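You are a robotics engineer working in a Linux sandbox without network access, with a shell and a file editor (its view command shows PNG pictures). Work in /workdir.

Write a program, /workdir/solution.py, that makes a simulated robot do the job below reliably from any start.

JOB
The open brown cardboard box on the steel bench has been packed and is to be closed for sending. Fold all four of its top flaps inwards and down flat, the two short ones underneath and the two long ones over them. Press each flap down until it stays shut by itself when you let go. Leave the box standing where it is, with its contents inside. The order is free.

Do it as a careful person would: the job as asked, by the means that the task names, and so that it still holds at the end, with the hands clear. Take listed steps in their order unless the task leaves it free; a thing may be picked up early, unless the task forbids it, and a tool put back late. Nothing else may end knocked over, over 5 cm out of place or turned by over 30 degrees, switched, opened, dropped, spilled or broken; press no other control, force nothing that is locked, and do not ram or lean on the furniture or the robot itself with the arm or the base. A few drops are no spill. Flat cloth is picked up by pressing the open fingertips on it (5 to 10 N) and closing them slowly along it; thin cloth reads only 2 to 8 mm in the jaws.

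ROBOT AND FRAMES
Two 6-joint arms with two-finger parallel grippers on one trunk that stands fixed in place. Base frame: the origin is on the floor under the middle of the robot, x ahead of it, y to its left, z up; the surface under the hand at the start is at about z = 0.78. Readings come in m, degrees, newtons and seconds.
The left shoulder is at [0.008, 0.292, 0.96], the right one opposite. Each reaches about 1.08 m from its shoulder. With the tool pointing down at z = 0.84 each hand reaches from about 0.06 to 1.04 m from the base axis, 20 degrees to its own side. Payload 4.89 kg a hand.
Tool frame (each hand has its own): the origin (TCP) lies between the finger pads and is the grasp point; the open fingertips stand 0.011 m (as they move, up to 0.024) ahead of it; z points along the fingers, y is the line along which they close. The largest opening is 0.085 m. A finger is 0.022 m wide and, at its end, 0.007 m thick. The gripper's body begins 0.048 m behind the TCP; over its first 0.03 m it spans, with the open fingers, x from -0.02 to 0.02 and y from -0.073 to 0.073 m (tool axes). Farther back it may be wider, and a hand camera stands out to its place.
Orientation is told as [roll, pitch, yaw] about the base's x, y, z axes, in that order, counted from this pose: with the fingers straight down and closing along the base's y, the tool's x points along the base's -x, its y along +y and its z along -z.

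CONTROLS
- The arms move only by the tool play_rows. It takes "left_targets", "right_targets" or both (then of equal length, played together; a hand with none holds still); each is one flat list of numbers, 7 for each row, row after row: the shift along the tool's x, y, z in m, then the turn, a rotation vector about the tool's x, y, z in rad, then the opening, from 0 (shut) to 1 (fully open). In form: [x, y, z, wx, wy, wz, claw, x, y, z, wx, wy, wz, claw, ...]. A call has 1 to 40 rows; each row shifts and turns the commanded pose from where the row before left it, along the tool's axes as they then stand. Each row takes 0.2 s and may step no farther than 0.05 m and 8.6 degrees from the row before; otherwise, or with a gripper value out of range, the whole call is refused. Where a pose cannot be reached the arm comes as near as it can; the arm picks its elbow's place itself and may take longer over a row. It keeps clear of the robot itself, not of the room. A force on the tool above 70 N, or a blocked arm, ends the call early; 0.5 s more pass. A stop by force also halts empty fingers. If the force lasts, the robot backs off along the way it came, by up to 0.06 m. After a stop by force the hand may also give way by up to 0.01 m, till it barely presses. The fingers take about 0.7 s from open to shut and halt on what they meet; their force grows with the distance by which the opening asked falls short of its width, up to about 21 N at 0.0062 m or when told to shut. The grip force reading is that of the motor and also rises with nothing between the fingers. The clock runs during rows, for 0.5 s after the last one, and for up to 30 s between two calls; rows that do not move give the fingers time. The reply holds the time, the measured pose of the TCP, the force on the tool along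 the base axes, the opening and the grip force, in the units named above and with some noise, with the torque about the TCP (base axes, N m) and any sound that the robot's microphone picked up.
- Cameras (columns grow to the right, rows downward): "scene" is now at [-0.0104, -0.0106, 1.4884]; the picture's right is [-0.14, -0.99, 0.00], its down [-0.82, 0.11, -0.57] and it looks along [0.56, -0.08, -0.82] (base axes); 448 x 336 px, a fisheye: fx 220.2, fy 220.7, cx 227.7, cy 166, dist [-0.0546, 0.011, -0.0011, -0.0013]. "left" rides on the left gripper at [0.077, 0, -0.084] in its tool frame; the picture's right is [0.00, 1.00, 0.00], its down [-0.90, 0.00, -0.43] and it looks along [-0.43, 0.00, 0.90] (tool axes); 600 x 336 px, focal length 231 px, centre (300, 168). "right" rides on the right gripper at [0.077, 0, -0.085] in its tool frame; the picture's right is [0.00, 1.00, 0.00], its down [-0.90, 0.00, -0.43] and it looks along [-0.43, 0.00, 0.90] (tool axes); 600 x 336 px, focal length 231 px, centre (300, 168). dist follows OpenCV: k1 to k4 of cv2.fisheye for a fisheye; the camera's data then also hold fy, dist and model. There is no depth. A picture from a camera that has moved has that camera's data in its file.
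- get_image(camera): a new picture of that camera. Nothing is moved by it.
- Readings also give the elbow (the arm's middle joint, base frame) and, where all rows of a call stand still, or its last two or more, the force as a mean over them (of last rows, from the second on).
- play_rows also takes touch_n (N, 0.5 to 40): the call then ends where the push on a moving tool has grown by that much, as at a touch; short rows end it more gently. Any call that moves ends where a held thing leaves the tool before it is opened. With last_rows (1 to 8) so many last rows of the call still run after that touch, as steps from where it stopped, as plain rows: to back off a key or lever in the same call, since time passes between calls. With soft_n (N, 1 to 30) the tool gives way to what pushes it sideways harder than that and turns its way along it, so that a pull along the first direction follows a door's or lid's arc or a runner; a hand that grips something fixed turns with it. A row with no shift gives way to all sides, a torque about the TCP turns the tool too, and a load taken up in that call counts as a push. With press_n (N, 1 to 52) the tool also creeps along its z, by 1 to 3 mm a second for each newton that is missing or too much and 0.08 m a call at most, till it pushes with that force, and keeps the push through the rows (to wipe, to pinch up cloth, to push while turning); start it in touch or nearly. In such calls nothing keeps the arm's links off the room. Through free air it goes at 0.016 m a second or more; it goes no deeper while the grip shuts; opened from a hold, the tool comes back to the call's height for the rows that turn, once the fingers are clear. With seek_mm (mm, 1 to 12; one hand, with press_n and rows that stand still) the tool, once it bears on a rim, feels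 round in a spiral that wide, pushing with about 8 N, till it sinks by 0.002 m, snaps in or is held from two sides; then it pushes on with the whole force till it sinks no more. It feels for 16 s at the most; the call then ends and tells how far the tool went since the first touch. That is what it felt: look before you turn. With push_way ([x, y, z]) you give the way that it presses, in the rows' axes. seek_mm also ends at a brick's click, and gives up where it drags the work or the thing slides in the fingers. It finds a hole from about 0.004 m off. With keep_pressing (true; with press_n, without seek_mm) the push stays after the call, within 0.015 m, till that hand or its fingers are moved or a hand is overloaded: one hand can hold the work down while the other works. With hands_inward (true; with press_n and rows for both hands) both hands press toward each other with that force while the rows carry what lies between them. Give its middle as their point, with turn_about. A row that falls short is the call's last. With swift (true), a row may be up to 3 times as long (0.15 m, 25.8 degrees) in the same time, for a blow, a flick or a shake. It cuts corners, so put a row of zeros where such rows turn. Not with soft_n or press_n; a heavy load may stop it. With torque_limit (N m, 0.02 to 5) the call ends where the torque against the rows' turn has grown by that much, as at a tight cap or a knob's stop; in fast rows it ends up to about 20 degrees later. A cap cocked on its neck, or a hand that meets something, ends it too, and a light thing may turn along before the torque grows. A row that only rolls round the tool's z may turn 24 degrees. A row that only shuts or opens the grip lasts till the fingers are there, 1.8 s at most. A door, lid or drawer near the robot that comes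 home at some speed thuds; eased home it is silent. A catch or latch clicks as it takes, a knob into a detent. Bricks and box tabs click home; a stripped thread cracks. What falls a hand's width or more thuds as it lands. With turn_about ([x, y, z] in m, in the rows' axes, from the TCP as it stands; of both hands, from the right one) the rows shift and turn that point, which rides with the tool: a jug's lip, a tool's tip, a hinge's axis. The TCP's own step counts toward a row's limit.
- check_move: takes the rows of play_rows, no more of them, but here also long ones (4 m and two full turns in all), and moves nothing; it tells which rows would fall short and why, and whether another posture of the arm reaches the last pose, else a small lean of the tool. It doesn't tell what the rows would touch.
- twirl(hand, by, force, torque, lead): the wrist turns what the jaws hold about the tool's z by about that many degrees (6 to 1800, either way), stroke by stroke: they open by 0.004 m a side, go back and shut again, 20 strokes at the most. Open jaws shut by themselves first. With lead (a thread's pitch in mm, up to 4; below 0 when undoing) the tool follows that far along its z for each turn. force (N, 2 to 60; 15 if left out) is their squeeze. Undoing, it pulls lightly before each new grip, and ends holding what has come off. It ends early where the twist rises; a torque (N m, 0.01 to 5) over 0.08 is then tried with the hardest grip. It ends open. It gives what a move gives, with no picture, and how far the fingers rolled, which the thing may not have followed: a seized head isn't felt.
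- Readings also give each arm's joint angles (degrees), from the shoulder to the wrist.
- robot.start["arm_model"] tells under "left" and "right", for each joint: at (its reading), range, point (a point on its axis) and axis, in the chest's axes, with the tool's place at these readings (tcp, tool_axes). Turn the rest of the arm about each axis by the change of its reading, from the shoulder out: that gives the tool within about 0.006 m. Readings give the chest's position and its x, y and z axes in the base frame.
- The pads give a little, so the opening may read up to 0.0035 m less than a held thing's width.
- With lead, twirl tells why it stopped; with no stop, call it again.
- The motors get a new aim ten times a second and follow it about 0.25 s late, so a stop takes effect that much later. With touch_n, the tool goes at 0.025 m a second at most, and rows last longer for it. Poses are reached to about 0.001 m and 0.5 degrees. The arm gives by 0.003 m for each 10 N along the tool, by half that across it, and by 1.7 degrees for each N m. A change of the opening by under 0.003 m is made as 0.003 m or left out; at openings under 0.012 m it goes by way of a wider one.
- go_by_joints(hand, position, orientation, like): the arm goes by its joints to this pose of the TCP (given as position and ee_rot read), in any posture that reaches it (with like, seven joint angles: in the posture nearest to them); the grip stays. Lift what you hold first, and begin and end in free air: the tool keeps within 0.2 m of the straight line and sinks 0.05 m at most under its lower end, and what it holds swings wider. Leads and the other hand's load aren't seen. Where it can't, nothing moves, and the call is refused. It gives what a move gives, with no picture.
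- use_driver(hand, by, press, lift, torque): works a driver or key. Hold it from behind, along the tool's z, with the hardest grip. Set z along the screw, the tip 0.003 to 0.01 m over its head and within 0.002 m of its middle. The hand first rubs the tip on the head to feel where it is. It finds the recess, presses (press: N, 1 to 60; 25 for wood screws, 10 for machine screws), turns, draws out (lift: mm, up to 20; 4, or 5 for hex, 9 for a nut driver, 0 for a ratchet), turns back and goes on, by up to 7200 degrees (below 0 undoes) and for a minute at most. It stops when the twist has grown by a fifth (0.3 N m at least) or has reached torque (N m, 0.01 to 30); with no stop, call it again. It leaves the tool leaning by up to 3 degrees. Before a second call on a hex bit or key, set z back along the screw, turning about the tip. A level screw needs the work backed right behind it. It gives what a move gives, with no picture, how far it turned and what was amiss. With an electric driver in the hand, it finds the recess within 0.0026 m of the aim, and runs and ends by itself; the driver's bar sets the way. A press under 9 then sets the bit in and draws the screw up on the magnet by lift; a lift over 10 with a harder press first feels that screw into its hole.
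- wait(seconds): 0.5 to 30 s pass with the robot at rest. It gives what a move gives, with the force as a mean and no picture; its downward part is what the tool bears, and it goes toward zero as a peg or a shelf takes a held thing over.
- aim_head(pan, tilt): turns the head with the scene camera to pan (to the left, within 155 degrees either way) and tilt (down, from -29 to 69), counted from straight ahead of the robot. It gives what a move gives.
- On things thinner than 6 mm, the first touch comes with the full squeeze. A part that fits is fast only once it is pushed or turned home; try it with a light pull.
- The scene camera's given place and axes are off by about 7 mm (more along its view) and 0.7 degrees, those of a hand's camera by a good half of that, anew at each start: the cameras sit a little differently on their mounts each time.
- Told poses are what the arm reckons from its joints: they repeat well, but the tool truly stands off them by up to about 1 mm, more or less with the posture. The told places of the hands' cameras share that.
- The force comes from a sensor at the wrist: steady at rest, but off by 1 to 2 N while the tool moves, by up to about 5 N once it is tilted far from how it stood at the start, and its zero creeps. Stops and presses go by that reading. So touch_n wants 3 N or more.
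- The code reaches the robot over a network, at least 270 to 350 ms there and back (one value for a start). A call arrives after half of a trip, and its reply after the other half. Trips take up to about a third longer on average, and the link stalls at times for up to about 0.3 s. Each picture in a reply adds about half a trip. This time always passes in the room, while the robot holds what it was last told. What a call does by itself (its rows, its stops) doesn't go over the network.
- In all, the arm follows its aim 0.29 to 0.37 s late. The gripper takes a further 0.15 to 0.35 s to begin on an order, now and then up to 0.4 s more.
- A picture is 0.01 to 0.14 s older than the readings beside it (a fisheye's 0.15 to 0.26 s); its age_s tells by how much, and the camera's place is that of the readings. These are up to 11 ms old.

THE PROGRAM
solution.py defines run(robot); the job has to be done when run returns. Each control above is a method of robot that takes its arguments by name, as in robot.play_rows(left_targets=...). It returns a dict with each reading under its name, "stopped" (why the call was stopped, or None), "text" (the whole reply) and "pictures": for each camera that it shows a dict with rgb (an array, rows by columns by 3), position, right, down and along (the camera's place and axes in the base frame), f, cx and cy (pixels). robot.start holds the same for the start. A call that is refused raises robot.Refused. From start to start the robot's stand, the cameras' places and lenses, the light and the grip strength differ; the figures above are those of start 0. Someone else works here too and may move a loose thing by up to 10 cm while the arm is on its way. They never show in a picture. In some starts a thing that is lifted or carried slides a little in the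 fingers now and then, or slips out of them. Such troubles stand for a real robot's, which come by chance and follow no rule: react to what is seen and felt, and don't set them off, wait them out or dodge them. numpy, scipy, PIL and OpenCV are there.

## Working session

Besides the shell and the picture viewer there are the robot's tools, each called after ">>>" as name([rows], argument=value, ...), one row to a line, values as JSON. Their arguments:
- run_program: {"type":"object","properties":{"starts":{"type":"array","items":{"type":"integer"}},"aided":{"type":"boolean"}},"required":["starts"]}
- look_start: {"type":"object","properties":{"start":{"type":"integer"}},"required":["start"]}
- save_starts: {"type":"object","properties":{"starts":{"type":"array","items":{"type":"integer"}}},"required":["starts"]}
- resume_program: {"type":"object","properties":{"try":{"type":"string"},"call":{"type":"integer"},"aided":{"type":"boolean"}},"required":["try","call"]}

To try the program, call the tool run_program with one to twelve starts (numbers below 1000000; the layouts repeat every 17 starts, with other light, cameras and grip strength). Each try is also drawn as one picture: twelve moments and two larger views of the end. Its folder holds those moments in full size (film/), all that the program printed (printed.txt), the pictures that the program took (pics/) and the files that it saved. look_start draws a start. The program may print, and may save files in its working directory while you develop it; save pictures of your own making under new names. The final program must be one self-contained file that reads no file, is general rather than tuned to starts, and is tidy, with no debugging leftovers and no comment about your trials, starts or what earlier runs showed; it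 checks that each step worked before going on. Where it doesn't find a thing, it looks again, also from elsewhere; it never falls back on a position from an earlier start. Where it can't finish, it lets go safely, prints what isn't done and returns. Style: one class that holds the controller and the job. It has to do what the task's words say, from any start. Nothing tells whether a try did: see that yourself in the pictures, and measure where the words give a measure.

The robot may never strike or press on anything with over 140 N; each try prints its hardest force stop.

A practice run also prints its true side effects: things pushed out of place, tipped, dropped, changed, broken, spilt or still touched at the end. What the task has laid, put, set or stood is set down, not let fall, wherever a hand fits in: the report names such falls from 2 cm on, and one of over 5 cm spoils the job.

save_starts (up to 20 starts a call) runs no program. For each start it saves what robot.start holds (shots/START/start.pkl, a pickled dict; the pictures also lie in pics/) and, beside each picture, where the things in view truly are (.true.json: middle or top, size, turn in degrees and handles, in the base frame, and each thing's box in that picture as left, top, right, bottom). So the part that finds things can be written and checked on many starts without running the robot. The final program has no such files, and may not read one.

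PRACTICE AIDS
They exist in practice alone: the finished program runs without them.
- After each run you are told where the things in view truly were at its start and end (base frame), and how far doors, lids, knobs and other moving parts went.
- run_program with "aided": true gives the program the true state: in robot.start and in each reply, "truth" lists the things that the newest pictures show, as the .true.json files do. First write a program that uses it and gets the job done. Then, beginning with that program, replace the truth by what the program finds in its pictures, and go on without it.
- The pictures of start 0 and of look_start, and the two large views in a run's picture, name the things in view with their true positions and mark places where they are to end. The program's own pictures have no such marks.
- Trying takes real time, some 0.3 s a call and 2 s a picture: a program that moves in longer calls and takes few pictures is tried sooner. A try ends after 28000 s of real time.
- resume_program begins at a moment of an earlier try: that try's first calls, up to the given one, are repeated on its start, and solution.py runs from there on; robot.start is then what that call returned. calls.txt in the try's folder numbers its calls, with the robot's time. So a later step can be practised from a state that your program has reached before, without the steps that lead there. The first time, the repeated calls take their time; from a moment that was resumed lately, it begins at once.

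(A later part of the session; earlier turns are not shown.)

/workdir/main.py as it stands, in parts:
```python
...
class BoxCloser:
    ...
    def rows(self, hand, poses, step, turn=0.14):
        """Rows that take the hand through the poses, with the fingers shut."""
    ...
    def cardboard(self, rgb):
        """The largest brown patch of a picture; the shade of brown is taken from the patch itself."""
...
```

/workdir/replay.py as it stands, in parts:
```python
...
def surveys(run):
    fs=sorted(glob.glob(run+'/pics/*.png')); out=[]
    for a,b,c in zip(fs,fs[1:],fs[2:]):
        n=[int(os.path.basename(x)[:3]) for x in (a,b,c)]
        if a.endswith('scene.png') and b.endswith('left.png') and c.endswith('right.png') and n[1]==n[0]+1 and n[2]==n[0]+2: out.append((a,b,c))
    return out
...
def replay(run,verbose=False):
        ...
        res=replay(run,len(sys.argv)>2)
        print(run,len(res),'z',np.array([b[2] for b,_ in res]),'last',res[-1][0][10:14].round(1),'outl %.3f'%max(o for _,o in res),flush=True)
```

>>> run_program(starts=[410001,410002,410003,410004,410005,410006,410007,410008,410009,410010,410011,410012])

```text
start 410001: the program ran to its end; ended at 152 s after 67 calls; force stops 0; side effects: none; picture: runs/016_start410001/film.png
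truly, at the start (base frame, m): cardboard box left flap middle [0.279, 0.049, 1.099], turned to 7.1 degrees (shut -90.0, open 60.0); cardboard box right flap middle [0.668, 0.051, 1.107], turned to 5.5 degrees (shut -90.0, open 60.0); cardboard box back flap middle [0.474, 0.194, 1.108], turned to 5.3 degrees (shut -90.0, open 60.0); cardboard box front flap middle [0.475, -0.093, 1.108], turned to 5.0 degrees (shut -90.0, open 60.0)
truly, at the end (base frame, m): cardboard box left flap middle [0.358, 0.05, 1.033], turned to -90.0 degrees (shut -90.0, open 60.0); cardboard box back flap middle [0.476, 0.119, 1.04], turned to -90.0 degrees (shut -90.0, open 60.0); cardboard box front flap middle [0.476, -0.019, 1.04], turned to -90.0 degrees (shut -90.0, open 60.0)
truly, parts that move: cardboard box left flap turns from -90 (shut) to 60 (open) degrees: 7.1 at the start, -90 to 7.1 on the way, -90 at the end; cardboard box right flap turns from -90 (shut) to 60 (open) degrees: 5.5 at the start, -90 to 5.5 on the way, -90 at the end; cardboard box back flap turns from -90 (shut) to 60 (open) degrees: 5.3 at the start, -90 to 5.4 on the way, -90 at the end; cardboard box front flap turns from -90 (shut) to 60 (open) degrees: 5 at the start, -90 to 5.2 on the way, -90 at the end
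The box is closed: all four flaps lie flat, the short ones underneath.

start 410002: the program ran to its end; ended at 157 s after 67 calls; force stops 0; side effects: none; picture: runs/016_start410002/film.png
truly, at the start (base frame, m): cardboard box left flap middle [0.229, -0.001, 1.099], turned to 7.1 degrees (shut -90.0, open 60.0); cardboard box right flap middle [0.618, 0.001, 1.107], turned to 5.5 degrees (shut -90.0, open 60.0); cardboard box back flap middle [0.424, 0.144, 1.108], turned to 5.3 degrees (shut -90.0, open 60.0); cardboard box front flap middle [0.425, -0.143, 1.108], turned to 5.0 degrees (shut -90.0, open 60.0); cardboard box middle [0.428, 0.0, 0.921], turned 0.0 degrees
truly, at the end (base frame, m): cardboard box left flap middle [0.307, 0.0, 1.033], turned to -90.0 degrees (shut -90.0, open 60.0); cardboard box back flap middle [0.426, 0.069, 1.04], turned to -90.0 degrees (shut -90.0, open 60.0); cardboard box front flap middle [0.426, -0.069, 1.04], turned to -90.0 degrees (shut -90.0, open 60.0)
truly, parts that move: cardboard box left flap turns from -90 (shut) to 60 (open) degrees: 7.1 at the start, -90 to 7.1 on the way, -90 at the end; cardboard box right flap turns from -90 (shut) to 60 (open) degrees: 5.5 at the start, -90 to 5.5 on the way, -90 at the end; cardboard box back flap turns from -90 (shut) to 60 (open) degrees: 5.3 at the start, -90 to 5.4 on the way, -90 at the end; cardboard box front flap turns from -90 (shut) to 60 (open) degrees: 5 at the start, -90 to 5.2 on the way, -90 at the end
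The box is closed: all four flaps lie flat, the short ones underneath.

start 410003: the program ran to its end; ended at 164 s after 67 calls; force stops 0; side effects: none; picture: runs/016_start410003/film.png
truly, at the start (base frame, m): cardboard box left flap middle [0.279, -0.001, 1.099], turned to 7.1 degrees (shut -90.0, open 60.0); cardboard box right flap middle [0.668, 0.001, 1.107], turned to 5.5 degrees (shut -90.0, open 60.0); cardboard box back flap middle [0.474, 0.144, 1.108], turned to 5.3 degrees (shut -90.0, open 60.0); cardboard box front flap middle [0.475, -0.143, 1.108], turned to 5.0 degrees (shut -90.0, open 60.0)
truly, at the end (base frame, m): cardboard box left flap middle [0.357, 0.0, 1.033], turned to -90.0 degrees (shut -90.0, open 60.0); cardboard box back flap middle [0.476, 0.069, 1.04], turned to -90.0 degrees (shut -90.0, open 60.0); cardboard box front flap middle [0.476, -0.069, 1.04], turned to -90.0 degrees (shut -90.0, open 60.0)
truly, parts that move: cardboard box left flap turns from -90 (shut) to 60 (open) degrees: 7.1 at the start, -90 to 7.1 on the way, -90 at the end; cardboard box right flap turns from -90 (shut) to 60 (open) degrees: 5.5 at the start, -90 to 5.5 on the way, -90 at the end; cardboard box back flap turns from -90 (shut) to 60 (open) degrees: 5.3 at the start, -90 to 5.4 on the way, -90 at the end; cardboard box front flap turns from -90 (shut) to 60 (open) degrees: 5 at the start, -90 to 5.2 on the way, -90 at the end
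The box is closed: all four flaps lie flat, the short ones underneath.

start 410004: the program ran to its end; ended at 154 s after 67 calls; force stops 0; side effects: none; picture: runs/016_start410004/film.png
truly, at the start (base frame, m): cardboard box left flap middle [0.279, -0.001, 1.099], turned to 7.1 degrees (shut -90.0, open 60.0); cardboard box right flap middle [0.668, 0.001, 1.107], turned to 5.5 degrees (shut -90.0, open 60.0); cardboard box back flap middle [0.474, 0.144, 1.108], turned to 5.3 degrees (shut -90.0, open 60.0); cardboard box front flap middle [0.475, -0.143, 1.108], turned to 5.0 degrees (shut -90.0, open 60.0)
truly, at the end (base frame, m): cardboard box left flap middle [0.358, 0.0, 1.033], turned to -90.0 degrees (shut -90.0, open 60.0); cardboard box back flap middle [0.476, 0.069, 1.04], turned to -90.0 degrees (shut -90.0, open 60.0); cardboard box front flap middle [0.476, -0.069, 1.04], turned to -90.0 degrees (shut -90.0, open 60.0)
truly, parts that move: cardboard box left flap turns from -90 (shut) to 60 (open) degrees: 7.1 at the start, -90 to 7.1 on the way, -90 at the end; cardboard box right flap turns from -90 (shut) to 60 (open) degrees: 5.5 at the start, -90 to 5.5 on the way, -90 at the end; cardboard box back flap turns from -90 (shut) to 60 (open) degrees: 5.3 at the start, -90 to 5.5 on the way, -90 at the end; cardboard box front flap turns from -90 (shut) to 60 (open) degrees: 5 at the start, -90 to 5.1 on the way, -90 at the end
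The box is closed: all four flaps lie flat, the short ones underneath.

start 410005: the program ran to its end; ended at 149 s after 67 calls; force stops 0; side effects: none; picture: runs/016_start410005/film.png
truly, at the start (base frame, m): cardboard box left flap middle [0.279, -0.001, 1.099], turned to 7.1 degrees (shut -90.0, open 60.0); cardboard box right flap middle [0.668, 0.001, 1.107], turned to 5.5 degrees (shut -90.0, open 60.0); cardboard box back flap middle [0.474, 0.143, 1.108], turned to 5.3 degrees (shut -90.0, open 60.0); cardboard box front flap middle [0.475, -0.143, 1.108], turned to 5.0 degrees (shut -90.0, open 60.0); cardboard box middle [0.478, 0.0, 0.921], turned 0.0 degrees
truly, at the end (base frame, m): cardboard box left flap middle [0.357, 0.0, 1.033], turned to -90.0 degrees (shut -90.0, open 60.0); cardboard box back flap middle [0.476, 0.069, 1.04], turned to -90.0 degrees (shut -90.0, open 60.0); cardboard box front flap middle [0.476, -0.069, 1.04], turned to -90.0 degrees (shut -90.0, open 60.0)
truly, parts that move: cardboard box left flap turns from -90 (shut) to 60 (open) degrees: 7.1 at the start, -90 to 7.1 on the way, -90 at the end; cardboard box right flap turns from -90 (shut) to 60 (open) degrees: 5.5 at the start, -90 to 5.5 on the way, -90 at the end; cardboard box back flap turns from -90 (shut) to 60 (open) degrees: 5.3 at the start, -90 to 5.4 on the way, -90 at the end; cardboard box front flap turns from -90 (shut) to 60 (open) degrees: 5 at the start, -90 to 5.2 on the way, -90 at the end
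The box is closed: all four flaps lie flat, the short ones underneath.

start 410006: the program ran to its end; ended at 150 s after 67 calls; force stops 0; side effects: none; picture: runs/016_start410006/film.png
truly, at the start (base frame, m): cardboard box left flap middle [0.279, 0.049, 1.099], turned to 7.1 degrees (shut -90.0, open 60.0); cardboard box right flap middle [0.668, 0.051, 1.107], turned to 5.5 degrees (shut -90.0, open 60.0); cardboard box back flap middle [0.474, 0.193, 1.108], turned to 5.3 degrees (shut -90.0, open 60.0); cardboard box front flap middle [0.475, -0.093, 1.108], turned to 5.0 degrees (shut -90.0, open 60.0)
truly, at the end (base frame, m): cardboard box left flap middle [0.358, 0.05, 1.033], turned to -90.0 degrees (shut -90.0, open 60.0); cardboard box back flap middle [0.476, 0.119, 1.04], turned to -90.0 degrees (shut -90.0, open 60.0); cardboard box front flap middle [0.476, -0.019, 1.04], turned to -90.0 degrees (shut -90.0, open 60.0)
truly, parts that move: cardboard box left flap turns from -90 (shut) to 60 (open) degrees: 7.1 at the start, -90 to 7.1 on the way, -90 at the end; cardboard box right flap turns from -90 (shut) to 60 (open) degrees: 5.5 at the start, -90 to 5.5 on the way, -90 at the end; cardboard box back flap turns from -90 (shut) to 60 (open) degrees: 5.3 at the start, -90 to 5.4 on the way, -90 at the end; cardboard box front flap turns from -90 (shut) to 60 (open) degrees: 5 at the start, -90 to 5.2 on the way, -90 at the end
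The box is closed: all four flaps lie flat, the short ones underneath.

start 410007: the program ran to its end; ended at 150 s after 67 calls; force stops 0; side effects: none; picture: runs/016_start410007/film.png
truly, at the start (base frame, m): cardboard box left flap middle [0.229, -0.001, 1.099], turned to 7.1 degrees (shut -90.0, open 60.0); cardboard box right flap middle [0.618, 0.001, 1.107], turned to 5.5 degrees (shut -90.0, open 60.0); cardboard box back flap middle [0.424, 0.143, 1.108], turned to 5.3 degrees (shut -90.0, open 60.0); cardboard box front flap middle [0.425, -0.143, 1.108], turned to 5.0 degrees (shut -90.0, open 60.0); cardboard box middle [0.428, 0.0, 0.921], turned 0.0 degrees
truly, at the end (base frame, m): cardboard box left flap middle [0.308, 0.0, 1.033], turned to -90.0 degrees (shut -90.0, open 60.0); cardboard box back flap middle [0.426, 0.069, 1.04], turned to -90.0 degrees (shut -90.0, open 60.0); cardboard box front flap middle [0.426, -0.069, 1.04], turned to -90.0 degrees (shut -90.0, open 60.0)
truly, parts that move: cardboard box left flap turns from -90 (shut) to 60 (open) degrees: 7.1 at the start, -90 to 7.1 on the way, -90 at the end; cardboard box right flap turns from -90 (shut) to 60 (open) degrees: 5.5 at the start, -90 to 5.5 on the way, -90 at the end; cardboard box back flap turns from -90 (shut) to 60 (open) degrees: 5.3 at the start, -90 to 5.4 on the way, -90 at the end; cardboard box front flap turns from -90 (shut) to 60 (open) degrees: 5 at the start, -90 to 5.2 on the way, -90 at the end
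The box is closed: all four flaps lie flat, the short ones underneath.

start 410008: the program ran to its end; ended at 158 s after 67 calls; force stops 0; side effects: none; picture: runs/016_start410008/film.png
truly, at the start (base frame, m): cardboard box left flap middle [0.279, -0.001, 1.099], turned to 7.1 degrees (shut -90.0, open 60.0); cardboard box right flap middle [0.668, 0.001, 1.107], turned to 5.5 degrees (shut -90.0, open 60.0); cardboard box back flap middle [0.474, 0.143, 1.108], turned to 5.3 degrees (shut -90.0, open 60.0); cardboard box front flap middle [0.475, -0.143, 1.108], turned to 5.0 degrees (shut -90.0, open 60.0)
truly, at the end (base frame, m): cardboard box left flap middle [0.357, 0.0, 1.033], turned to -90.0 degrees (shut -90.0, open 60.0); cardboard box back flap middle [0.476, 0.069, 1.04], turned to -90.0 degrees (shut -90.0, open 60.0); cardboard box front flap middle [0.476, -0.069, 1.04], turned to -90.0 degrees (shut -90.0, open 60.0)
truly, parts that move: cardboard box left flap turns from -90 (shut) to 60 (open) degrees: 7.1 at the start, -90 to 7.1 on the way, -90 at the end; cardboard box right flap turns from -90 (shut) to 60 (open) degrees: 5.5 at the start, -90 to 5.5 on the way, -90 at the end; cardboard box back flap turns from -90 (shut) to 60 (open) degrees: 5.3 at the start, -90 to 5.4 on the way, -90 at the end; cardboard box front flap turns from -90 (shut) to 60 (open) degrees: 5 at the start, -90 to 5.2 on the way, -90 at the end
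The box is closed: all four flaps lie flat, the short ones underneath.

start 410009: the program ran to its end; ended at 152 s after 67 calls; force stops 0; side effects: none; picture: runs/016_start410009/film.png
truly, at the start (base frame, m): cardboard box left flap middle [0.279, 0.049, 1.099], turned to 7.1 degrees (shut -90.0, open 60.0); cardboard box right flap middle [0.668, 0.051, 1.107], turned to 5.5 degrees (shut -90.0, open 60.0); cardboard box back flap middle [0.474, 0.193, 1.108], turned to 5.3 degrees (shut -90.0, open 60.0); cardboard box front flap middle [0.475, -0.093, 1.108], turned to 5.0 degrees (shut -90.0, open 60.0); cardboard box middle [0.478, 0.05, 0.921], turned 0.0 degrees
truly, at the end (base frame, m): cardboard box left flap middle [0.358, 0.05, 1.033], turned to -90.0 degrees (shut -90.0, open 60.0); cardboard box back flap middle [0.476, 0.119, 1.04], turned to -90.0 degrees (shut -90.0, open 60.0); cardboard box front flap middle [0.476, -0.019, 1.04], turned to -90.0 degrees (shut -90.0, open 60.0)
truly, parts that move: cardboard box left flap turns from -90 (shut) to 60 (open) degrees: 7.1 at the start, -90 to 7.1 on the way, -90 at the end; cardboard box right flap turns from -90 (shut) to 60 (open) degrees: 5.5 at the start, -90 to 5.5 on the way, -90 at the end; cardboard box back flap turns from -90 (shut) to 60 (open) degrees: 5.3 at the start, -90 to 5.4 on the way, -90 at the end; cardboard box front flap turns from -90 (shut) to 60 (open) degrees: 5 at the start, -90 to 5.2 on the way, -90 at the end
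The box is closed: all four flaps lie flat, the short ones underneath.

start 410010: the program ran to its end; ended at 152 s after 67 calls; force stops 0; side effects: none; picture: runs/016_start410010/film.png
truly, at the start (base frame, m): cardboard box left flap middle [0.229, -0.001, 1.099], turned to 7.1 degrees (shut -90.0, open 60.0); cardboard box right flap middle [0.618, 0.001, 1.107], turned to 5.5 degrees (shut -90.0, open 60.0); cardboard box back flap middle [0.424, 0.143, 1.108], turned to 5.3 degrees (shut -90.0, open 60.0); cardboard box front flap middle [0.425, -0.143, 1.108], turned to 5.0 degrees (shut -90.0, open 60.0); cardboard box middle [0.428, 0.0, 0.921], turned 0.0 degrees
truly, at the end (base frame, m): cardboard box left flap middle [0.308, 0.0, 1.033], turned to -90.0 degrees (shut -90.0, open 60.0); cardboard box back flap middle [0.426, 0.069, 1.04], turned to -90.0 degrees (shut -90.0, open 60.0); cardboard box front flap middle [0.426, -0.069, 1.04], turned to -90.0 degrees (shut -90.0, open 60.0)
truly, parts that move: cardboard box left flap turns from -90 (shut) to 60 (open) degrees: 7.1 at the start, -90 to 7.1 on the way, -90 at the end; cardboard box right flap turns from -90 (shut) to 60 (open) degrees: 5.5 at the start, -90 to 5.5 on the way, -90 at the end; cardboard box back flap turns from -90 (shut) to 60 (open) degrees: 5.3 at the start, -90 to 5.4 on the way, -90 at the end; cardboard box front flap turns from -90 (shut) to 60 (open) degrees: 5 at the start, -90 to 5.2 on the way, -90 at the end
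The box is closed: all four flaps lie flat, the short ones underneath.

start 410011: the program ran to its end; ended at 153 s after 67 calls; force stops 0; side effects: none; picture: runs/016_start410011/film.png
truly, at the start (base frame, m): cardboard box left flap middle [0.279, -0.001, 1.099], turned to 7.1 degrees (shut -90.0, open 60.0); cardboard box right flap middle [0.668, 0.001, 1.107], turned to 5.5 degrees (shut -90.0, open 60.0); cardboard box back flap middle [0.474, 0.143, 1.108], turned to 5.3 degrees (shut -90.0, open 60.0); cardboard box front flap middle [0.475, -0.143, 1.108], turned to 5.0 degrees (shut -90.0, open 60.0); cardboard box middle [0.478, 0.0, 0.921], turned 0.0 degrees
truly, at the end (base frame, m): cardboard box left flap middle [0.357, 0.0, 1.033], turned to -90.0 degrees (shut -90.0, open 60.0); cardboard box back flap middle [0.476, 0.069, 1.04], turned to -90.0 degrees (shut -90.0, open 60.0); cardboard box front flap middle [0.476, -0.069, 1.04], turned to -90.0 degrees (shut -90.0, open 60.0)
truly, parts that move: cardboard box left flap turns from -90 (shut) to 60 (open) degrees: 7.1 at the start, -90 to 7.1 on the way, -90 at the end; cardboard box right flap turns from -90 (shut) to 60 (open) degrees: 5.5 at the start, -90 to 5.5 on the way, -90 at the end; cardboard box back flap turns from -90 (shut) to 60 (open) degrees: 5.3 at the start, -90 to 5.4 on the way, -90 at the end; cardboard box front flap turns from -90 (shut) to 60 (open) degrees: 5 at the start, -90 to 5.2 on the way, -90 at the end
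The box is closed: all four flaps lie flat, the short ones underneath.

start 410012: the program ran to its end; ended at 152 s after 67 calls; force stops 0; side effects: none; picture: runs/016_start410012/film.png
truly, at the start (base frame, m): cardboard box left flap middle [0.279, 0.049, 1.099], turned to 7.1 degrees (shut -90.0, open 60.0); cardboard box right flap middle [0.668, 0.051, 1.107], turned to 5.5 degrees (shut -90.0, open 60.0); cardboard box back flap middle [0.474, 0.193, 1.108], turned to 5.3 degrees (shut -90.0, open 60.0); cardboard box front flap middle [0.475, -0.093, 1.108], turned to 5.0 degrees (shut -90.0, open 60.0); cardboard box middle [0.478, 0.05, 0.921], turned 0.0 degrees
truly, at the end (base frame, m): cardboard box left flap middle [0.358, 0.05, 1.033], turned to -90.0 degrees (shut -90.0, open 60.0); cardboard box back flap middle [0.476, 0.119, 1.04], turned to -90.0 degrees (shut -90.0, open 60.0); cardboard box front flap middle [0.476, -0.019, 1.04], turned to -90.0 degrees (shut -90.0, open 60.0)
truly, parts that move: cardboard box left flap turns from -90 (shut) to 60 (open) degrees: 7.1 at the start, -90 to 7.1 on the way, -90 at the end; cardboard box right flap turns from -90 (shut) to 60 (open) degrees: 5.5 at the start, -90 to 5.5 on the way, -90 at the end; cardboard box back flap turns from -90 (shut) to 60 (open) degrees: 5.3 at the start, -90 to 5.5 on the way, -90 at the end; cardboard box front flap turns from -90 (shut) to 60 (open) degrees: 5 at the start, -90 to 5.1 on the way, -90 at the end
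The box is closed: all four flaps lie flat, the short ones underneath.
```

```bash
cd /workdir && export OMP_NUM_THREADS=1 OPENBLAS_NUM_THREADS=1; cat > stress.py <<'E'
import replay as R, sys, glob, zlib, numpy as np, cv2
orig=R.pic
seed=int(sys.argv[2])
def pic(f):
    d=orig(f); cam=f.split('_')[-1]; run=f.split('/')[1]
    g=np.random.default_rng(zlib.crc32((run+cam).encode())+seed)
    im=d['rgb'].astype(np.float32)*g.uniform(0.7,1.25)*g.uniform(0.93,1.07,3)
    im=cv2.GaussianBlur(im,(0,0),g.uniform(0.2,1.0))+np.random.default_rng(zlib.crc32(f.encode())).normal(0,g.uniform(0,4),im.shape)
    d['rgb']=np.clip(im,0,255).astype(np.uint8); return d
R.pic=pic
for run in sorted(glob.glob(sys.argv[1])):
    try:
        res=R.replay(run)
        print(run[5:],len(res),res[0][0][:3],'z..',res[-1][0][2].round(3),'size',res[0][0][6:9],'first',res[0][0][10:14].round(),'last',res[-1][0][10:14].round(),'outl %.3f'%max(o for _,o in res),flush=True)
    except Exception as e: print(run,'EXC',repr(e))
E
(python3 stress.py 'runs/016_*' 1 > s1.txt 2>&1 & python3 stress.py 'runs/014_*' 2 > s2.txt 2>&1; wait); cat s1.txt s2.txt
```

```text
016_start410001 5 [0.48  0.054 1.043] z.. 1.045 size [0.374 0.273 0.238] first [7. 8. 8. 8.] last [-90. -90. -90. -90.] outl 0.014
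016_start410002 5 [0.428 0.001 1.04 ] z.. 1.042 size [0.378 0.274 0.241] first [7. 8. 8. 8.] last [-90. -90. -90. -90.] outl 0.013
016_start410003 5 [0.477 0.005 1.047] z.. 1.05 size [0.37  0.27  0.235] first [7. 8. 8. 8.] last [-90. -90. -90. -88.] outl 0.013
016_start410004 5 [ 0.479 -0.     1.044] z.. 1.046 size [0.372 0.271 0.237] first [7. 8. 8. 8.] last [-90. -90. -90. -90.] outl 0.010
016_start410005 5 [0.479 0.005 1.041] z.. 1.043 size [0.373 0.272 0.239] first [7. 8. 8. 8.] last [-90. -90. -90. -90.] outl 0.017
016_start410006 5 [0.475 0.053 1.039] z.. 1.04 size [0.378 0.275 0.239] first [7. 8. 8. 8.] last [-90. -90. -90. -90.] outl 0.041
016_start410007 5 [0.427 0.004 1.04 ] z.. 1.043 size [0.373 0.272 0.236] first [7. 8. 8. 8.] last [-90. -90. -90. -90.] outl 0.016
016_start410008 5 [0.477 0.005 1.041] z.. 1.043 size [0.372 0.269 0.236] first [7. 8. 8. 8.] last [-90. -90. -90. -90.] outl 0.009
016_start410009 5 [0.481 0.053 1.039] z.. 1.042 size [0.373 0.273 0.234] first [7. 8. 8. 8.] last [-90. -90. -90. -90.] outl 0.010
016_start410010 5 [ 0.431 -0.004  1.043] z.. 1.045 size [0.372 0.27  0.237] first [7. 8. 8. 8.] last [-90. -90. -90. -90.] outl 0.007
016_start410011 5 [0.479 0.006 1.042] z.. 1.045 size [0.377 0.273 0.241] first [7. 8. 8. 8.] last [-90. -90. -90. -90.] outl 0.015
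016_start410012 5 [0.477 0.052 1.041] z.. 1.043 size [0.374 0.272 0.24 ] first [7. 8. 8. 8.] last [-90. -90. -90. -90.] outl 0.006
014_start2001 5 [0.477 0.054 1.041] z.. 1.044 size [0.374 0.274 0.237] first [7. 8. 8. 8.] last [-90. -90. -90. -90.] outl 0.009
014_start2002 5 [0.43  0.007 1.044] z.. 1.046 size [0.375 0.273 0.237] first [7. 8. 8. 8.] last [-90. -90. -90. -90.] outl 0.012
014_start2003 5 [0.479 0.006 1.037] z.. 1.04 size [0.374 0.272 0.238] first [7. 8. 8. 8.] last [-90. -90. -90. -90.] outl 0.013
014_start2004 5 [ 0.48  -0.005  1.042] z.. 1.045 size [0.375 0.274 0.237] first [7. 8. 8. 8.] last [-90. -90. -90. -90.] outl 0.012
014_start2005 5 [0.48  0.007 1.047] z.. 1.05 size [0.373 0.273 0.238] first [7. 8. 8. 8.] last [-90. -90. -90. -90.] outl 0.014
014_start2006 5 [0.477 0.053 1.036] z.. 1.039 size [0.377 0.274 0.242] first [7. 8. 8. 8.] last [-90. -90. -90. -90.] outl 0.010
014_start2007 5 [0.425 0.003 1.041] z.. 1.044 size [0.376 0.273 0.239] first [7. 8. 8. 8.] last [-90. -90. -90. -90.] outl 0.014
014_start2008 5 [ 0.477 -0.005  1.041] z.. 1.043 size [0.375 0.27  0.24 ] first [5. 8. 8. 8.] last [-90. -90. -90. -90.] outl 0.013
014_start2009 5 [0.479 0.056 1.043] z.. 1.046 size [0.371 0.272 0.235] first [7. 8. 8. 8.] last [-90. -90. -90. -90.] outl 0.013
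014_start2010 5 [ 0.426 -0.006  1.041] z.. 1.043 size [0.372 0.271 0.237] first [8. 8. 8. 8.] last [-90. -90. -90. -90.] outl 0.022
014_start2011 5 [0.475 0.006 1.04 ] z.. 1.043 size [0.374 0.273 0.237] first [7. 8. 8. 8.] last [-90. -90. -90. -90.] outl 0.017
014_start2012 5 [0.479 0.051 1.037] z.. 1.041 size [0.374 0.274 0.238] first [7. 8. 8. 8.] last [-90. -90. -90. -90.] outl 0.022
```

>>> run_program(starts=[5113,77231,123457,200003,314159,456790,555551,612345,700019,820031,905117,999331])

```text
start 5113: the program ran to its end; ended at 155 s after 67 calls; force stops 0; side effects: none; picture: runs/017_start5113/film.png
truly, at the start (base frame, m): cardboard box left flap middle [0.229, -0.001, 1.099], turned to 7.1 degrees (shut -90.0, open 60.0); cardboard box right flap middle [0.618, 0.001, 1.107], turned to 5.5 degrees (shut -90.0, open 60.0); cardboard box back flap middle [0.424, 0.143, 1.108], turned to 5.3 degrees (shut -90.0, open 60.0); cardboard box front flap middle [0.425, -0.143, 1.108], turned to 5.0 degrees (shut -90.0, open 60.0)
truly, at the end (base frame, m): cardboard box left flap middle [0.308, 0.0, 1.033], turned to -90.0 degrees (shut -90.0, open 60.0); cardboard box back flap middle [0.426, 0.069, 1.04], turned to -90.0 degrees (shut -90.0, open 60.0); cardboard box front flap middle [0.426, -0.069, 1.04], turned to -90.0 degrees (shut -90.0, open 60.0)
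truly, parts that move: cardboard box left flap turns from -90 (shut) to 60 (open) degrees: 7.1 at the start, -90 to 7.1 on the way, -90 at the end; cardboard box right flap turns from -90 (shut) to 60 (open) degrees: 5.5 at the start, -90 to 5.5 on the way, -90 at the end; cardboard box back flap turns from -90 (shut) to 60 (open) degrees: 5.3 at the start, -90 to 5.4 on the way, -90 at the end; cardboard box front flap turns from -90 (shut) to 60 (open) degrees: 5 at the start, -90 to 5.2 on the way, -90 at the end
The box is closed: all four flaps lie flat, the short ones underneath.

start 77231: the program ran to its end; ended at 157 s after 67 calls; force stops 0; side effects: none; picture: runs/017_start77231/film.png
truly, at the start (base frame, m): cardboard box left flap middle [0.279, 0.049, 1.099], turned to 7.1 degrees (shut -90.0, open 60.0); cardboard box right flap middle [0.668, 0.051, 1.107], turned to 5.5 degrees (shut -90.0, open 60.0); cardboard box back flap middle [0.474, 0.193, 1.108], turned to 5.3 degrees (shut -90.0, open 60.0); cardboard box front flap middle [0.475, -0.093, 1.108], turned to 5.0 degrees (shut -90.0, open 60.0); cardboard box middle [0.478, 0.05, 0.921], turned 0.0 degrees
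truly, at the end (base frame, m): cardboard box left flap middle [0.358, 0.05, 1.033], turned to -90.0 degrees (shut -90.0, open 60.0); cardboard box back flap middle [0.476, 0.119, 1.04], turned to -90.0 degrees (shut -90.0, open 60.0); cardboard box front flap middle [0.476, -0.019, 1.04], turned to -90.0 degrees (shut -90.0, open 60.0)
truly, parts that move: cardboard box left flap turns from -90 (shut) to 60 (open) degrees: 7.1 at the start, -90 to 7.1 on the way, -90 at the end; cardboard box right flap turns from -90 (shut) to 60 (open) degrees: 5.5 at the start, -90 to 5.5 on the way, -90 at the end; cardboard box back flap turns from -90 (shut) to 60 (open) degrees: 5.3 at the start, -90 to 5.4 on the way, -90 at the end; cardboard box front flap turns from -90 (shut) to 60 (open) degrees: 5 at the start, -90 to 5.2 on the way, -90 at the end
The box is closed: all four flaps lie flat, the short ones underneath.

start 123457: the program ran to its end; ended at 156 s after 67 calls; force stops 0; side effects: none; picture: runs/017_start123457/film.png
truly, at the start (base frame, m): cardboard box left flap middle [0.279, 0.049, 1.099], turned to 7.1 degrees (shut -90.0, open 60.0); cardboard box right flap middle [0.668, 0.051, 1.107], turned to 5.5 degrees (shut -90.0, open 60.0); cardboard box back flap middle [0.474, 0.193, 1.108], turned to 5.3 degrees (shut -90.0, open 60.0); cardboard box front flap middle [0.475, -0.093, 1.108], turned to 5.0 degrees (shut -90.0, open 60.0)
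truly, at the end (base frame, m): cardboard box left flap middle [0.358, 0.05, 1.033], turned to -90.0 degrees (shut -90.0, open 60.0); cardboard box back flap middle [0.476, 0.119, 1.04], turned to -90.0 degrees (shut -90.0, open 60.0); cardboard box front flap middle [0.476, -0.019, 1.04], turned to -90.0 degrees (shut -90.0, open 60.0)
truly, parts that move: cardboard box left flap turns from -90 (shut) to 60 (open) degrees: 7.1 at the start, -90 to 7.1 on the way, -90 at the end; cardboard box right flap turns from -90 (shut) to 60 (open) degrees: 5.5 at the start, -90 to 5.5 on the way, -90 at the end; cardboard box back flap turns from -90 (shut) to 60 (open) degrees: 5.3 at the start, -90 to 5.4 on the way, -90 at the end; cardboard box front flap turns from -90 (shut) to 60 (open) degrees: 5 at the start, -90 to 5.2 on the way, -90 at the end
The box is closed: all four flaps lie flat, the short ones underneath.

start 200003: the program ran to its end; ended at 155 s after 67 calls; force stops 0; side effects: none; picture: runs/017_start200003/film.png
truly, at the start (base frame, m): cardboard box left flap middle [0.279, -0.001, 1.099], turned to 7.1 degrees (shut -90.0, open 60.0); cardboard box right flap middle [0.668, 0.001, 1.107], turned to 5.5 degrees (shut -90.0, open 60.0); cardboard box back flap middle [0.474, 0.143, 1.108], turned to 5.3 degrees (shut -90.0, open 60.0); cardboard box front flap middle [0.475, -0.143, 1.108], turned to 5.0 degrees (shut -90.0, open 60.0); cardboard box middle [0.478, 0.0, 0.921], turned 0.0 degrees
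truly, at the end (base frame, m): cardboard box left flap middle [0.357, 0.0, 1.033], turned to -90.0 degrees (shut -90.0, open 60.0); cardboard box back flap middle [0.476, 0.069, 1.04], turned to -90.0 degrees (shut -90.0, open 60.0); cardboard box front flap middle [0.476, -0.069, 1.04], turned to -90.0 degrees (shut -90.0, open 60.0)
truly, parts that move: cardboard box left flap turns from -90 (shut) to 60 (open) degrees: 7.1 at the start, -90 to 7.1 on the way, -90 at the end; cardboard box right flap turns from -90 (shut) to 60 (open) degrees: 5.5 at the start, -90 to 5.5 on the way, -90 at the end; cardboard box back flap turns from -90 (shut) to 60 (open) degrees: 5.3 at the start, -90 to 5.4 on the way, -90 at the end; cardboard box front flap turns from -90 (shut) to 60 (open) degrees: 5 at the start, -90 to 5.2 on the way, -90 at the end
The box is closed: all four flaps lie flat, the short ones underneath.

start 314159: the program ran to its end; ended at 158 s after 68 calls; force stops 0; side effects: none; picture: runs/017_start314159/film.png
truly, at the start (base frame, m): cardboard box left flap middle [0.279, -0.001, 1.099], turned to 7.1 degrees (shut -90.0, open 60.0); cardboard box right flap middle [0.668, 0.001, 1.107], turned to 5.5 degrees (shut -90.0, open 60.0); cardboard box back flap middle [0.474, 0.143, 1.108], turned to 5.3 degrees (shut -90.0, open 60.0); cardboard box front flap middle [0.475, -0.143, 1.108], turned to 5.0 degrees (shut -90.0, open 60.0); cardboard box middle [0.478, 0.0, 0.921], turned 0.0 degrees
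truly, at the end (base frame, m): cardboard box left flap middle [0.358, 0.0, 1.033], turned to -90.0 degrees (shut -90.0, open 60.0); cardboard box back flap middle [0.476, 0.069, 1.04], turned to -90.0 degrees (shut -90.0, open 60.0); cardboard box front flap middle [0.476, -0.069, 1.04], turned to -90.0 degrees (shut -90.0, open 60.0)
truly, parts that move: cardboard box left flap turns from -90 (shut) to 60 (open) degrees: 7.1 at the start, -90 to 7.1 on the way, -90 at the end; cardboard box right flap turns from -90 (shut) to 60 (open) degrees: 5.5 at the start, -90 to 5.5 on the way, -90 at the end; cardboard box back flap turns from -90 (shut) to 60 (open) degrees: 5.3 at the start, -90 to 5.5 on the way, -90 at the end; cardboard box front flap turns from -90 (shut) to 60 (open) degrees: 5 at the start, -90 to 5.1 on the way, -90 at the end
The box is closed: all four flaps lie flat, the short ones underneath.

start 456790: the program ran to its end; ended at 219 s after 126 calls; force stops 0; side effects: none; picture: runs/017_start456790/film.png
truly, at the start (base frame, m): cardboard box left flap middle [0.279, 0.049, 1.099], turned to 7.1 degrees (shut -90.0, open 60.0); cardboard box right flap middle [0.668, 0.051, 1.107], turned to 5.5 degrees (shut -90.0, open 60.0); cardboard box back flap middle [0.474, 0.193, 1.108], turned to 5.3 degrees (shut -90.0, open 60.0); cardboard box front flap middle [0.475, -0.093, 1.108], turned to 5.0 degrees (shut -90.0, open 60.0); cardboard box middle [0.478, 0.05, 0.921], turned 0.0 degrees
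truly, at the end (base frame, m): cardboard box left flap middle [0.357, 0.05, 1.033], turned to -90.0 degrees (shut -90.0, open 60.0); cardboard box back flap middle [0.476, 0.119, 1.04], turned to -90.0 degrees (shut -90.0, open 60.0); cardboard box front flap middle [0.476, -0.019, 1.04], turned to -90.0 degrees (shut -90.0, open 60.0)
truly, parts that move: cardboard box left flap turns from -90 (shut) to 60 (open) degrees: 7.1 at the start, -90 to 7.1 on the way, -90 at the end; cardboard box right flap turns from -90 (shut) to 60 (open) degrees: 5.5 at the start, -90 to 5.5 on the way, -90 at the end; cardboard box back flap turns from -90 (shut) to 60 (open) degrees: 5.3 at the start, -90 to 5.4 on the way, -90 at the end; cardboard box front flap turns from -90 (shut) to 60 (open) degrees: 5 at the start, -90 to 5.2 on the way, -90 at the end
Stopped: the box can't be made out in the pictures. Not done: 0 short and 0 long flaps aren't known to be shut.

start 555551: the program ran to its end; ended at 157 s after 68 calls; force stops 0; side effects: none; picture: runs/017_start555551/film.png
truly, at the start (base frame, m): cardboard box left flap middle [0.279, -0.001, 1.099], turned to 7.1 degrees (shut -90.0, open 60.0); cardboard box right flap middle [0.668, 0.001, 1.107], turned to 5.5 degrees (shut -90.0, open 60.0); cardboard box back flap middle [0.474, 0.143, 1.108], turned to 5.3 degrees (shut -90.0, open 60.0); cardboard box front flap middle [0.475, -0.143, 1.108], turned to 5.0 degrees (shut -90.0, open 60.0); cardboard box middle [0.478, 0.0, 0.921], turned 0.0 degrees
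truly, at the end (base frame, m): cardboard box left flap middle [0.358, 0.0, 1.033], turned to -90.0 degrees (shut -90.0, open 60.0); cardboard box back flap middle [0.476, 0.069, 1.04], turned to -90.0 degrees (shut -90.0, open 60.0); cardboard box front flap middle [0.476, -0.069, 1.04], turned to -90.0 degrees (shut -90.0, open 60.0)
truly, parts that move: cardboard box left flap turns from -90 (shut) to 60 (open) degrees: 7.1 at the start, -90 to 7.1 on the way, -90 at the end; cardboard box right flap turns from -90 (shut) to 60 (open) degrees: 5.5 at the start, -90 to 5.5 on the way, -90 at the end; cardboard box back flap turns from -90 (shut) to 60 (open) degrees: 5.3 at the start, -90 to 5.4 on the way, -90 at the end; cardboard box front flap turns from -90 (shut) to 60 (open) degrees: 5 at the start, -90 to 5.2 on the way, -90 at the end
The box is closed: all four flaps lie flat, the short ones underneath.

start 612345: the program ran to its end; ended at 159 s after 67 calls; force stops 0; side effects: none; picture: runs/017_start612345/film.png
truly, at the start (base frame, m): cardboard box left flap middle [0.279, -0.001, 1.099], turned to 7.1 degrees (shut -90.0, open 60.0); cardboard box right flap middle [0.668, 0.001, 1.107], turned to 5.5 degrees (shut -90.0, open 60.0); cardboard box back flap middle [0.474, 0.143, 1.108], turned to 5.3 degrees (shut -90.0, open 60.0); cardboard box front flap middle [0.475, -0.143, 1.108], turned to 5.0 degrees (shut -90.0, open 60.0)
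truly, at the end (base frame, m): cardboard box left flap middle [0.357, 0.0, 1.033], turned to -90.0 degrees (shut -90.0, open 60.0); cardboard box back flap middle [0.476, 0.069, 1.04], turned to -90.0 degrees (shut -90.0, open 60.0); cardboard box front flap middle [0.476, -0.069, 1.04], turned to -90.0 degrees (shut -90.0, open 60.0)
truly, parts that move: cardboard box left flap turns from -90 (shut) to 60 (open) degrees: 7.1 at the start, -90 to 7.1 on the way, -90 at the end; cardboard box right flap turns from -90 (shut) to 60 (open) degrees: 5.5 at the start, -90 to 5.5 on the way, -90 at the end; cardboard box back flap turns from -90 (shut) to 60 (open) degrees: 5.3 at the start, -90 to 5.4 on the way, -90 at the end; cardboard box front flap turns from -90 (shut) to 60 (open) degrees: 5 at the start, -90 to 5.2 on the way, -90 at the end
The box is closed: all four flaps lie flat, the short ones underneath.

start 700019: the program ran to its end; ended at 157 s after 67 calls; force stops 0; side effects: none; picture: runs/017_start700019/film.png
truly, at the start (base frame, m): cardboard box left flap middle [0.229, -0.001, 1.099], turned to 7.1 degrees (shut -90.0, open 60.0); cardboard box right flap middle [0.618, 0.001, 1.107], turned to 5.5 degrees (shut -90.0, open 60.0); cardboard box back flap middle [0.424, 0.144, 1.108], turned to 5.3 degrees (shut -90.0, open 60.0); cardboard box front flap middle [0.425, -0.143, 1.108], turned to 5.0 degrees (shut -90.0, open 60.0); cardboard box middle [0.428, 0.0, 0.921], turned 0.0 degrees
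truly, at the end (base frame, m): cardboard box left flap middle [0.308, 0.0, 1.033], turned to -90.0 degrees (shut -90.0, open 60.0); cardboard box back flap middle [0.426, 0.069, 1.04], turned to -90.0 degrees (shut -90.0, open 60.0); cardboard box front flap middle [0.426, -0.069, 1.04], turned to -90.0 degrees (shut -90.0, open 60.0)
truly, parts that move: cardboard box left flap turns from -90 (shut) to 60 (open) degrees: 7.1 at the start, -90 to 7.1 on the way, -90 at the end; cardboard box right flap turns from -90 (shut) to 60 (open) degrees: 5.5 at the start, -90 to 5.5 on the way, -90 at the end; cardboard box back flap turns from -90 (shut) to 60 (open) degrees: 5.3 at the start, -90 to 5.4 on the way, -90 at the end; cardboard box front flap turns from -90 (shut) to 60 (open) degrees: 5 at the start, -90 to 5.2 on the way, -90 at the end
The box is closed: all four flaps lie flat, the short ones underneath.

start 820031: the program ran to its end; ended at 152 s after 67 calls; force stops 0; side effects: none; picture: runs/017_start820031/film.png
truly, at the start (base frame, m): cardboard box left flap middle [0.279, -0.001, 1.099], turned to 7.1 degrees (shut -90.0, open 60.0); cardboard box right flap middle [0.668, 0.001, 1.107], turned to 5.5 degrees (shut -90.0, open 60.0); cardboard box back flap middle [0.474, 0.143, 1.108], turned to 5.3 degrees (shut -90.0, open 60.0); cardboard box front flap middle [0.475, -0.143, 1.108], turned to 5.0 degrees (shut -90.0, open 60.0); cardboard box middle [0.478, 0.0, 0.921], turned 0.0 degrees
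truly, at the end (base frame, m): cardboard box left flap middle [0.358, 0.0, 1.033], turned to -90.0 degrees (shut -90.0, open 60.0); cardboard box back flap middle [0.476, 0.069, 1.04], turned to -90.0 degrees (shut -90.0, open 60.0); cardboard box front flap middle [0.476, -0.069, 1.04], turned to -90.0 degrees (shut -90.0, open 60.0)
truly, parts that move: cardboard box left flap turns from -90 (shut) to 60 (open) degrees: 7.1 at the start, -90 to 7.1 on the way, -90 at the end; cardboard box right flap turns from -90 (shut) to 60 (open) degrees: 5.5 at the start, -90 to 5.5 on the way, -90 at the end; cardboard box back flap turns from -90 (shut) to 60 (open) degrees: 5.3 at the start, -90 to 5.4 on the way, -90 at the end; cardboard box front flap turns from -90 (shut) to 60 (open) degrees: 5 at the start, -90 to 5.2 on the way, -90 at the end
The box is closed: all four flaps lie flat, the short ones underneath.

start 905117: the program ran to its end; ended at 159 s after 67 calls; force stops 0; side effects: none; picture: runs/017_start905117/film.png
truly, at the start (base frame, m): cardboard box left flap middle [0.279, 0.049, 1.099], turned to 7.1 degrees (shut -90.0, open 60.0); cardboard box right flap middle [0.668, 0.051, 1.107], turned to 5.5 degrees (shut -90.0, open 60.0); cardboard box back flap middle [0.474, 0.193, 1.108], turned to 5.3 degrees (shut -90.0, open 60.0); cardboard box front flap middle [0.475, -0.093, 1.108], turned to 5.0 degrees (shut -90.0, open 60.0); cardboard box middle [0.478, 0.05, 0.921], turned 0.0 degrees
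truly, at the end (base frame, m): cardboard box left flap middle [0.358, 0.05, 1.033], turned to -90.0 degrees (shut -90.0, open 60.0); cardboard box back flap middle [0.476, 0.119, 1.04], turned to -90.0 degrees (shut -90.0, open 60.0); cardboard box front flap middle [0.476, -0.019, 1.04], turned to -90.0 degrees (shut -90.0, open 60.0)
truly, parts that move: cardboard box left flap turns from -90 (shut) to 60 (open) degrees: 7.1 at the start, -90 to 7.1 on the way, -90 at the end; cardboard box right flap turns from -90 (shut) to 60 (open) degrees: 5.5 at the start, -90 to 5.5 on the way, -90 at the end; cardboard box back flap turns from -90 (shut) to 60 (open) degrees: 5.3 at the start, -90 to 5.5 on the way, -90 at the end; cardboard box front flap turns from -90 (shut) to 60 (open) degrees: 5 at the start, -90 to 5.1 on the way, -90 at the end
The box is closed: all four flaps lie flat, the short ones underneath.

start 999331: the program ran to its end; ended at 154 s after 67 calls; force stops 0; side effects: none; picture: runs/017_start999331/film.png
truly, at the start (base frame, m): cardboard box left flap middle [0.279, 0.049, 1.099], turned to 7.1 degrees (shut -90.0, open 60.0); cardboard box right flap middle [0.668, 0.051, 1.107], turned to 5.5 degrees (shut -90.0, open 60.0); cardboard box back flap middle [0.474, 0.193, 1.108], turned to 5.3 degrees (shut -90.0, open 60.0); cardboard box front flap middle [0.475, -0.093, 1.108], turned to 5.0 degrees (shut -90.0, open 60.0)
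truly, at the end (base frame, m): cardboard box left flap middle [0.358, 0.05, 1.033], turned to -90.0 degrees (shut -90.0, open 60.0); cardboard box back flap middle [0.476, 0.119, 1.04], turned to -90.0 degrees (shut -90.0, open 60.0); cardboard box front flap middle [0.476, -0.019, 1.04], turned to -90.0 degrees (shut -90.0, open 60.0)
truly, parts that move: cardboard box left flap turns from -90 (shut) to 60 (open) degrees: 7.1 at the start, -90 to 7.1 on the way, -90 at the end; cardboard box right flap turns from -90 (shut) to 60 (open) degrees: 5.5 at the start, -90 to 5.5 on the way, -90 at the end; cardboard box back flap turns from -90 (shut) to 60 (open) degrees: 5.3 at the start, -90 to 5.5 on the way, -90 at the end; cardboard box front flap turns from -90 (shut) to 60 (open) degrees: 5 at the start, -90 to 5.1 on the way, -90 at the end
The box is closed: all four flaps lie flat, the short ones underneath.
```

```bash
cd /workdir && export OMP_NUM_THREADS=1 OPENBLAS_NUM_THREADS=1; cat runs/017_start456790/calls.txt | awk '{printf "%s:%s ", $1, $4}'; echo; cat > dbg2.py <<'E'
import sys
from replay import *
run=sys.argv[1]; S=surveys(run); print(len(S)); pick=[int(x) for x in sys.argv[2:]]
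p=BoxCloser(Fake); rows=[]
for i in pick:
    tiles=[]
    for f in S[i]:
        rgb=pic(f)['rgb']; m=p.cardboard(rgb); im=rgb.copy()
        e=m&~(cv2.erode(m.astype(np.uint8),np.ones((3,3)))>0); im[e]=(255,0,255)
        tiles.append(im)
    rows.append(np.hstack(tiles))
Image.fromarray(np.vstack(rows)).save('dbg.png')
E
python3 dbg2.py runs/017_start456790 0 3 5 -1
```

```text
1:aim_head 2:get_image 3:play_rows 4:get_image 5:get_image 6:get_image 7:check_move 8:play_rows 9:get_image 10:get_image 11:play_rows 12:get_image 13:get_image 14:play_rows 15:play_rows 16:play_rows 17:play_rows 18:play_rows 19:get_image 20:get_image 21:get_image 22:check_move 23:check_move 24:play_rows 25:get_image 26:get_image 27:play_rows 28:get_image 29:get_image 30:play_rows 31:play_rows 32:play_rows 33:play_rows 34:play_rows 35:get_image 36:get_image 37:get_image 38:check_move 39:play_rows 40:get_image 41:get_image 42:play_rows 43:get_image 44:get_image 45:play_rows 46:play_rows 47:play_rows 48:play_rows 49:play_rows 50:get_image 51:get_image 52:get_image 53:aim_head 54:get_image 55:play_rows 56:get_image 57:get_image 58:get_image 59:aim_head 60:get_image 61:aim_head 62:get_image 63:play_rows 64:aim_head 65:get_image 66:get_image 67:get_image 68:check_move 69:play_rows 70:get_image 71:get_image 72:play_rows 73:get_image 74:get_image 75:play_rows 76:play_rows 77:play_rows 78:play_rows 79:play_rows 80:aim_head 81:get_image 82:get_image 83:get_image 84:aim_head 85:get_image 86:aim_head 87:get_image 88:aim_head 89:get_image 90:play_rows 91:aim_head 92:get_image 93:get_image 94:get_image 95:aim_head 96:get_image 97:aim_head 98:get_image 99:play_rows 100:aim_head 101:get_image 102:get_image 103:get_image 104:aim_head 105:get_image 106:aim_head 107:get_image 108:aim_head 109:get_image 110:play_rows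 111:aim_head 112:get_image 113:get_image 114:get_image 115:aim_head 116:get_image 117:play_rows 118:get_image 119:get_image 120:get_image 121:aim_head 122:get_image 123:aim_head 124:get_image 125:aim_head 126:get_image 
11
```

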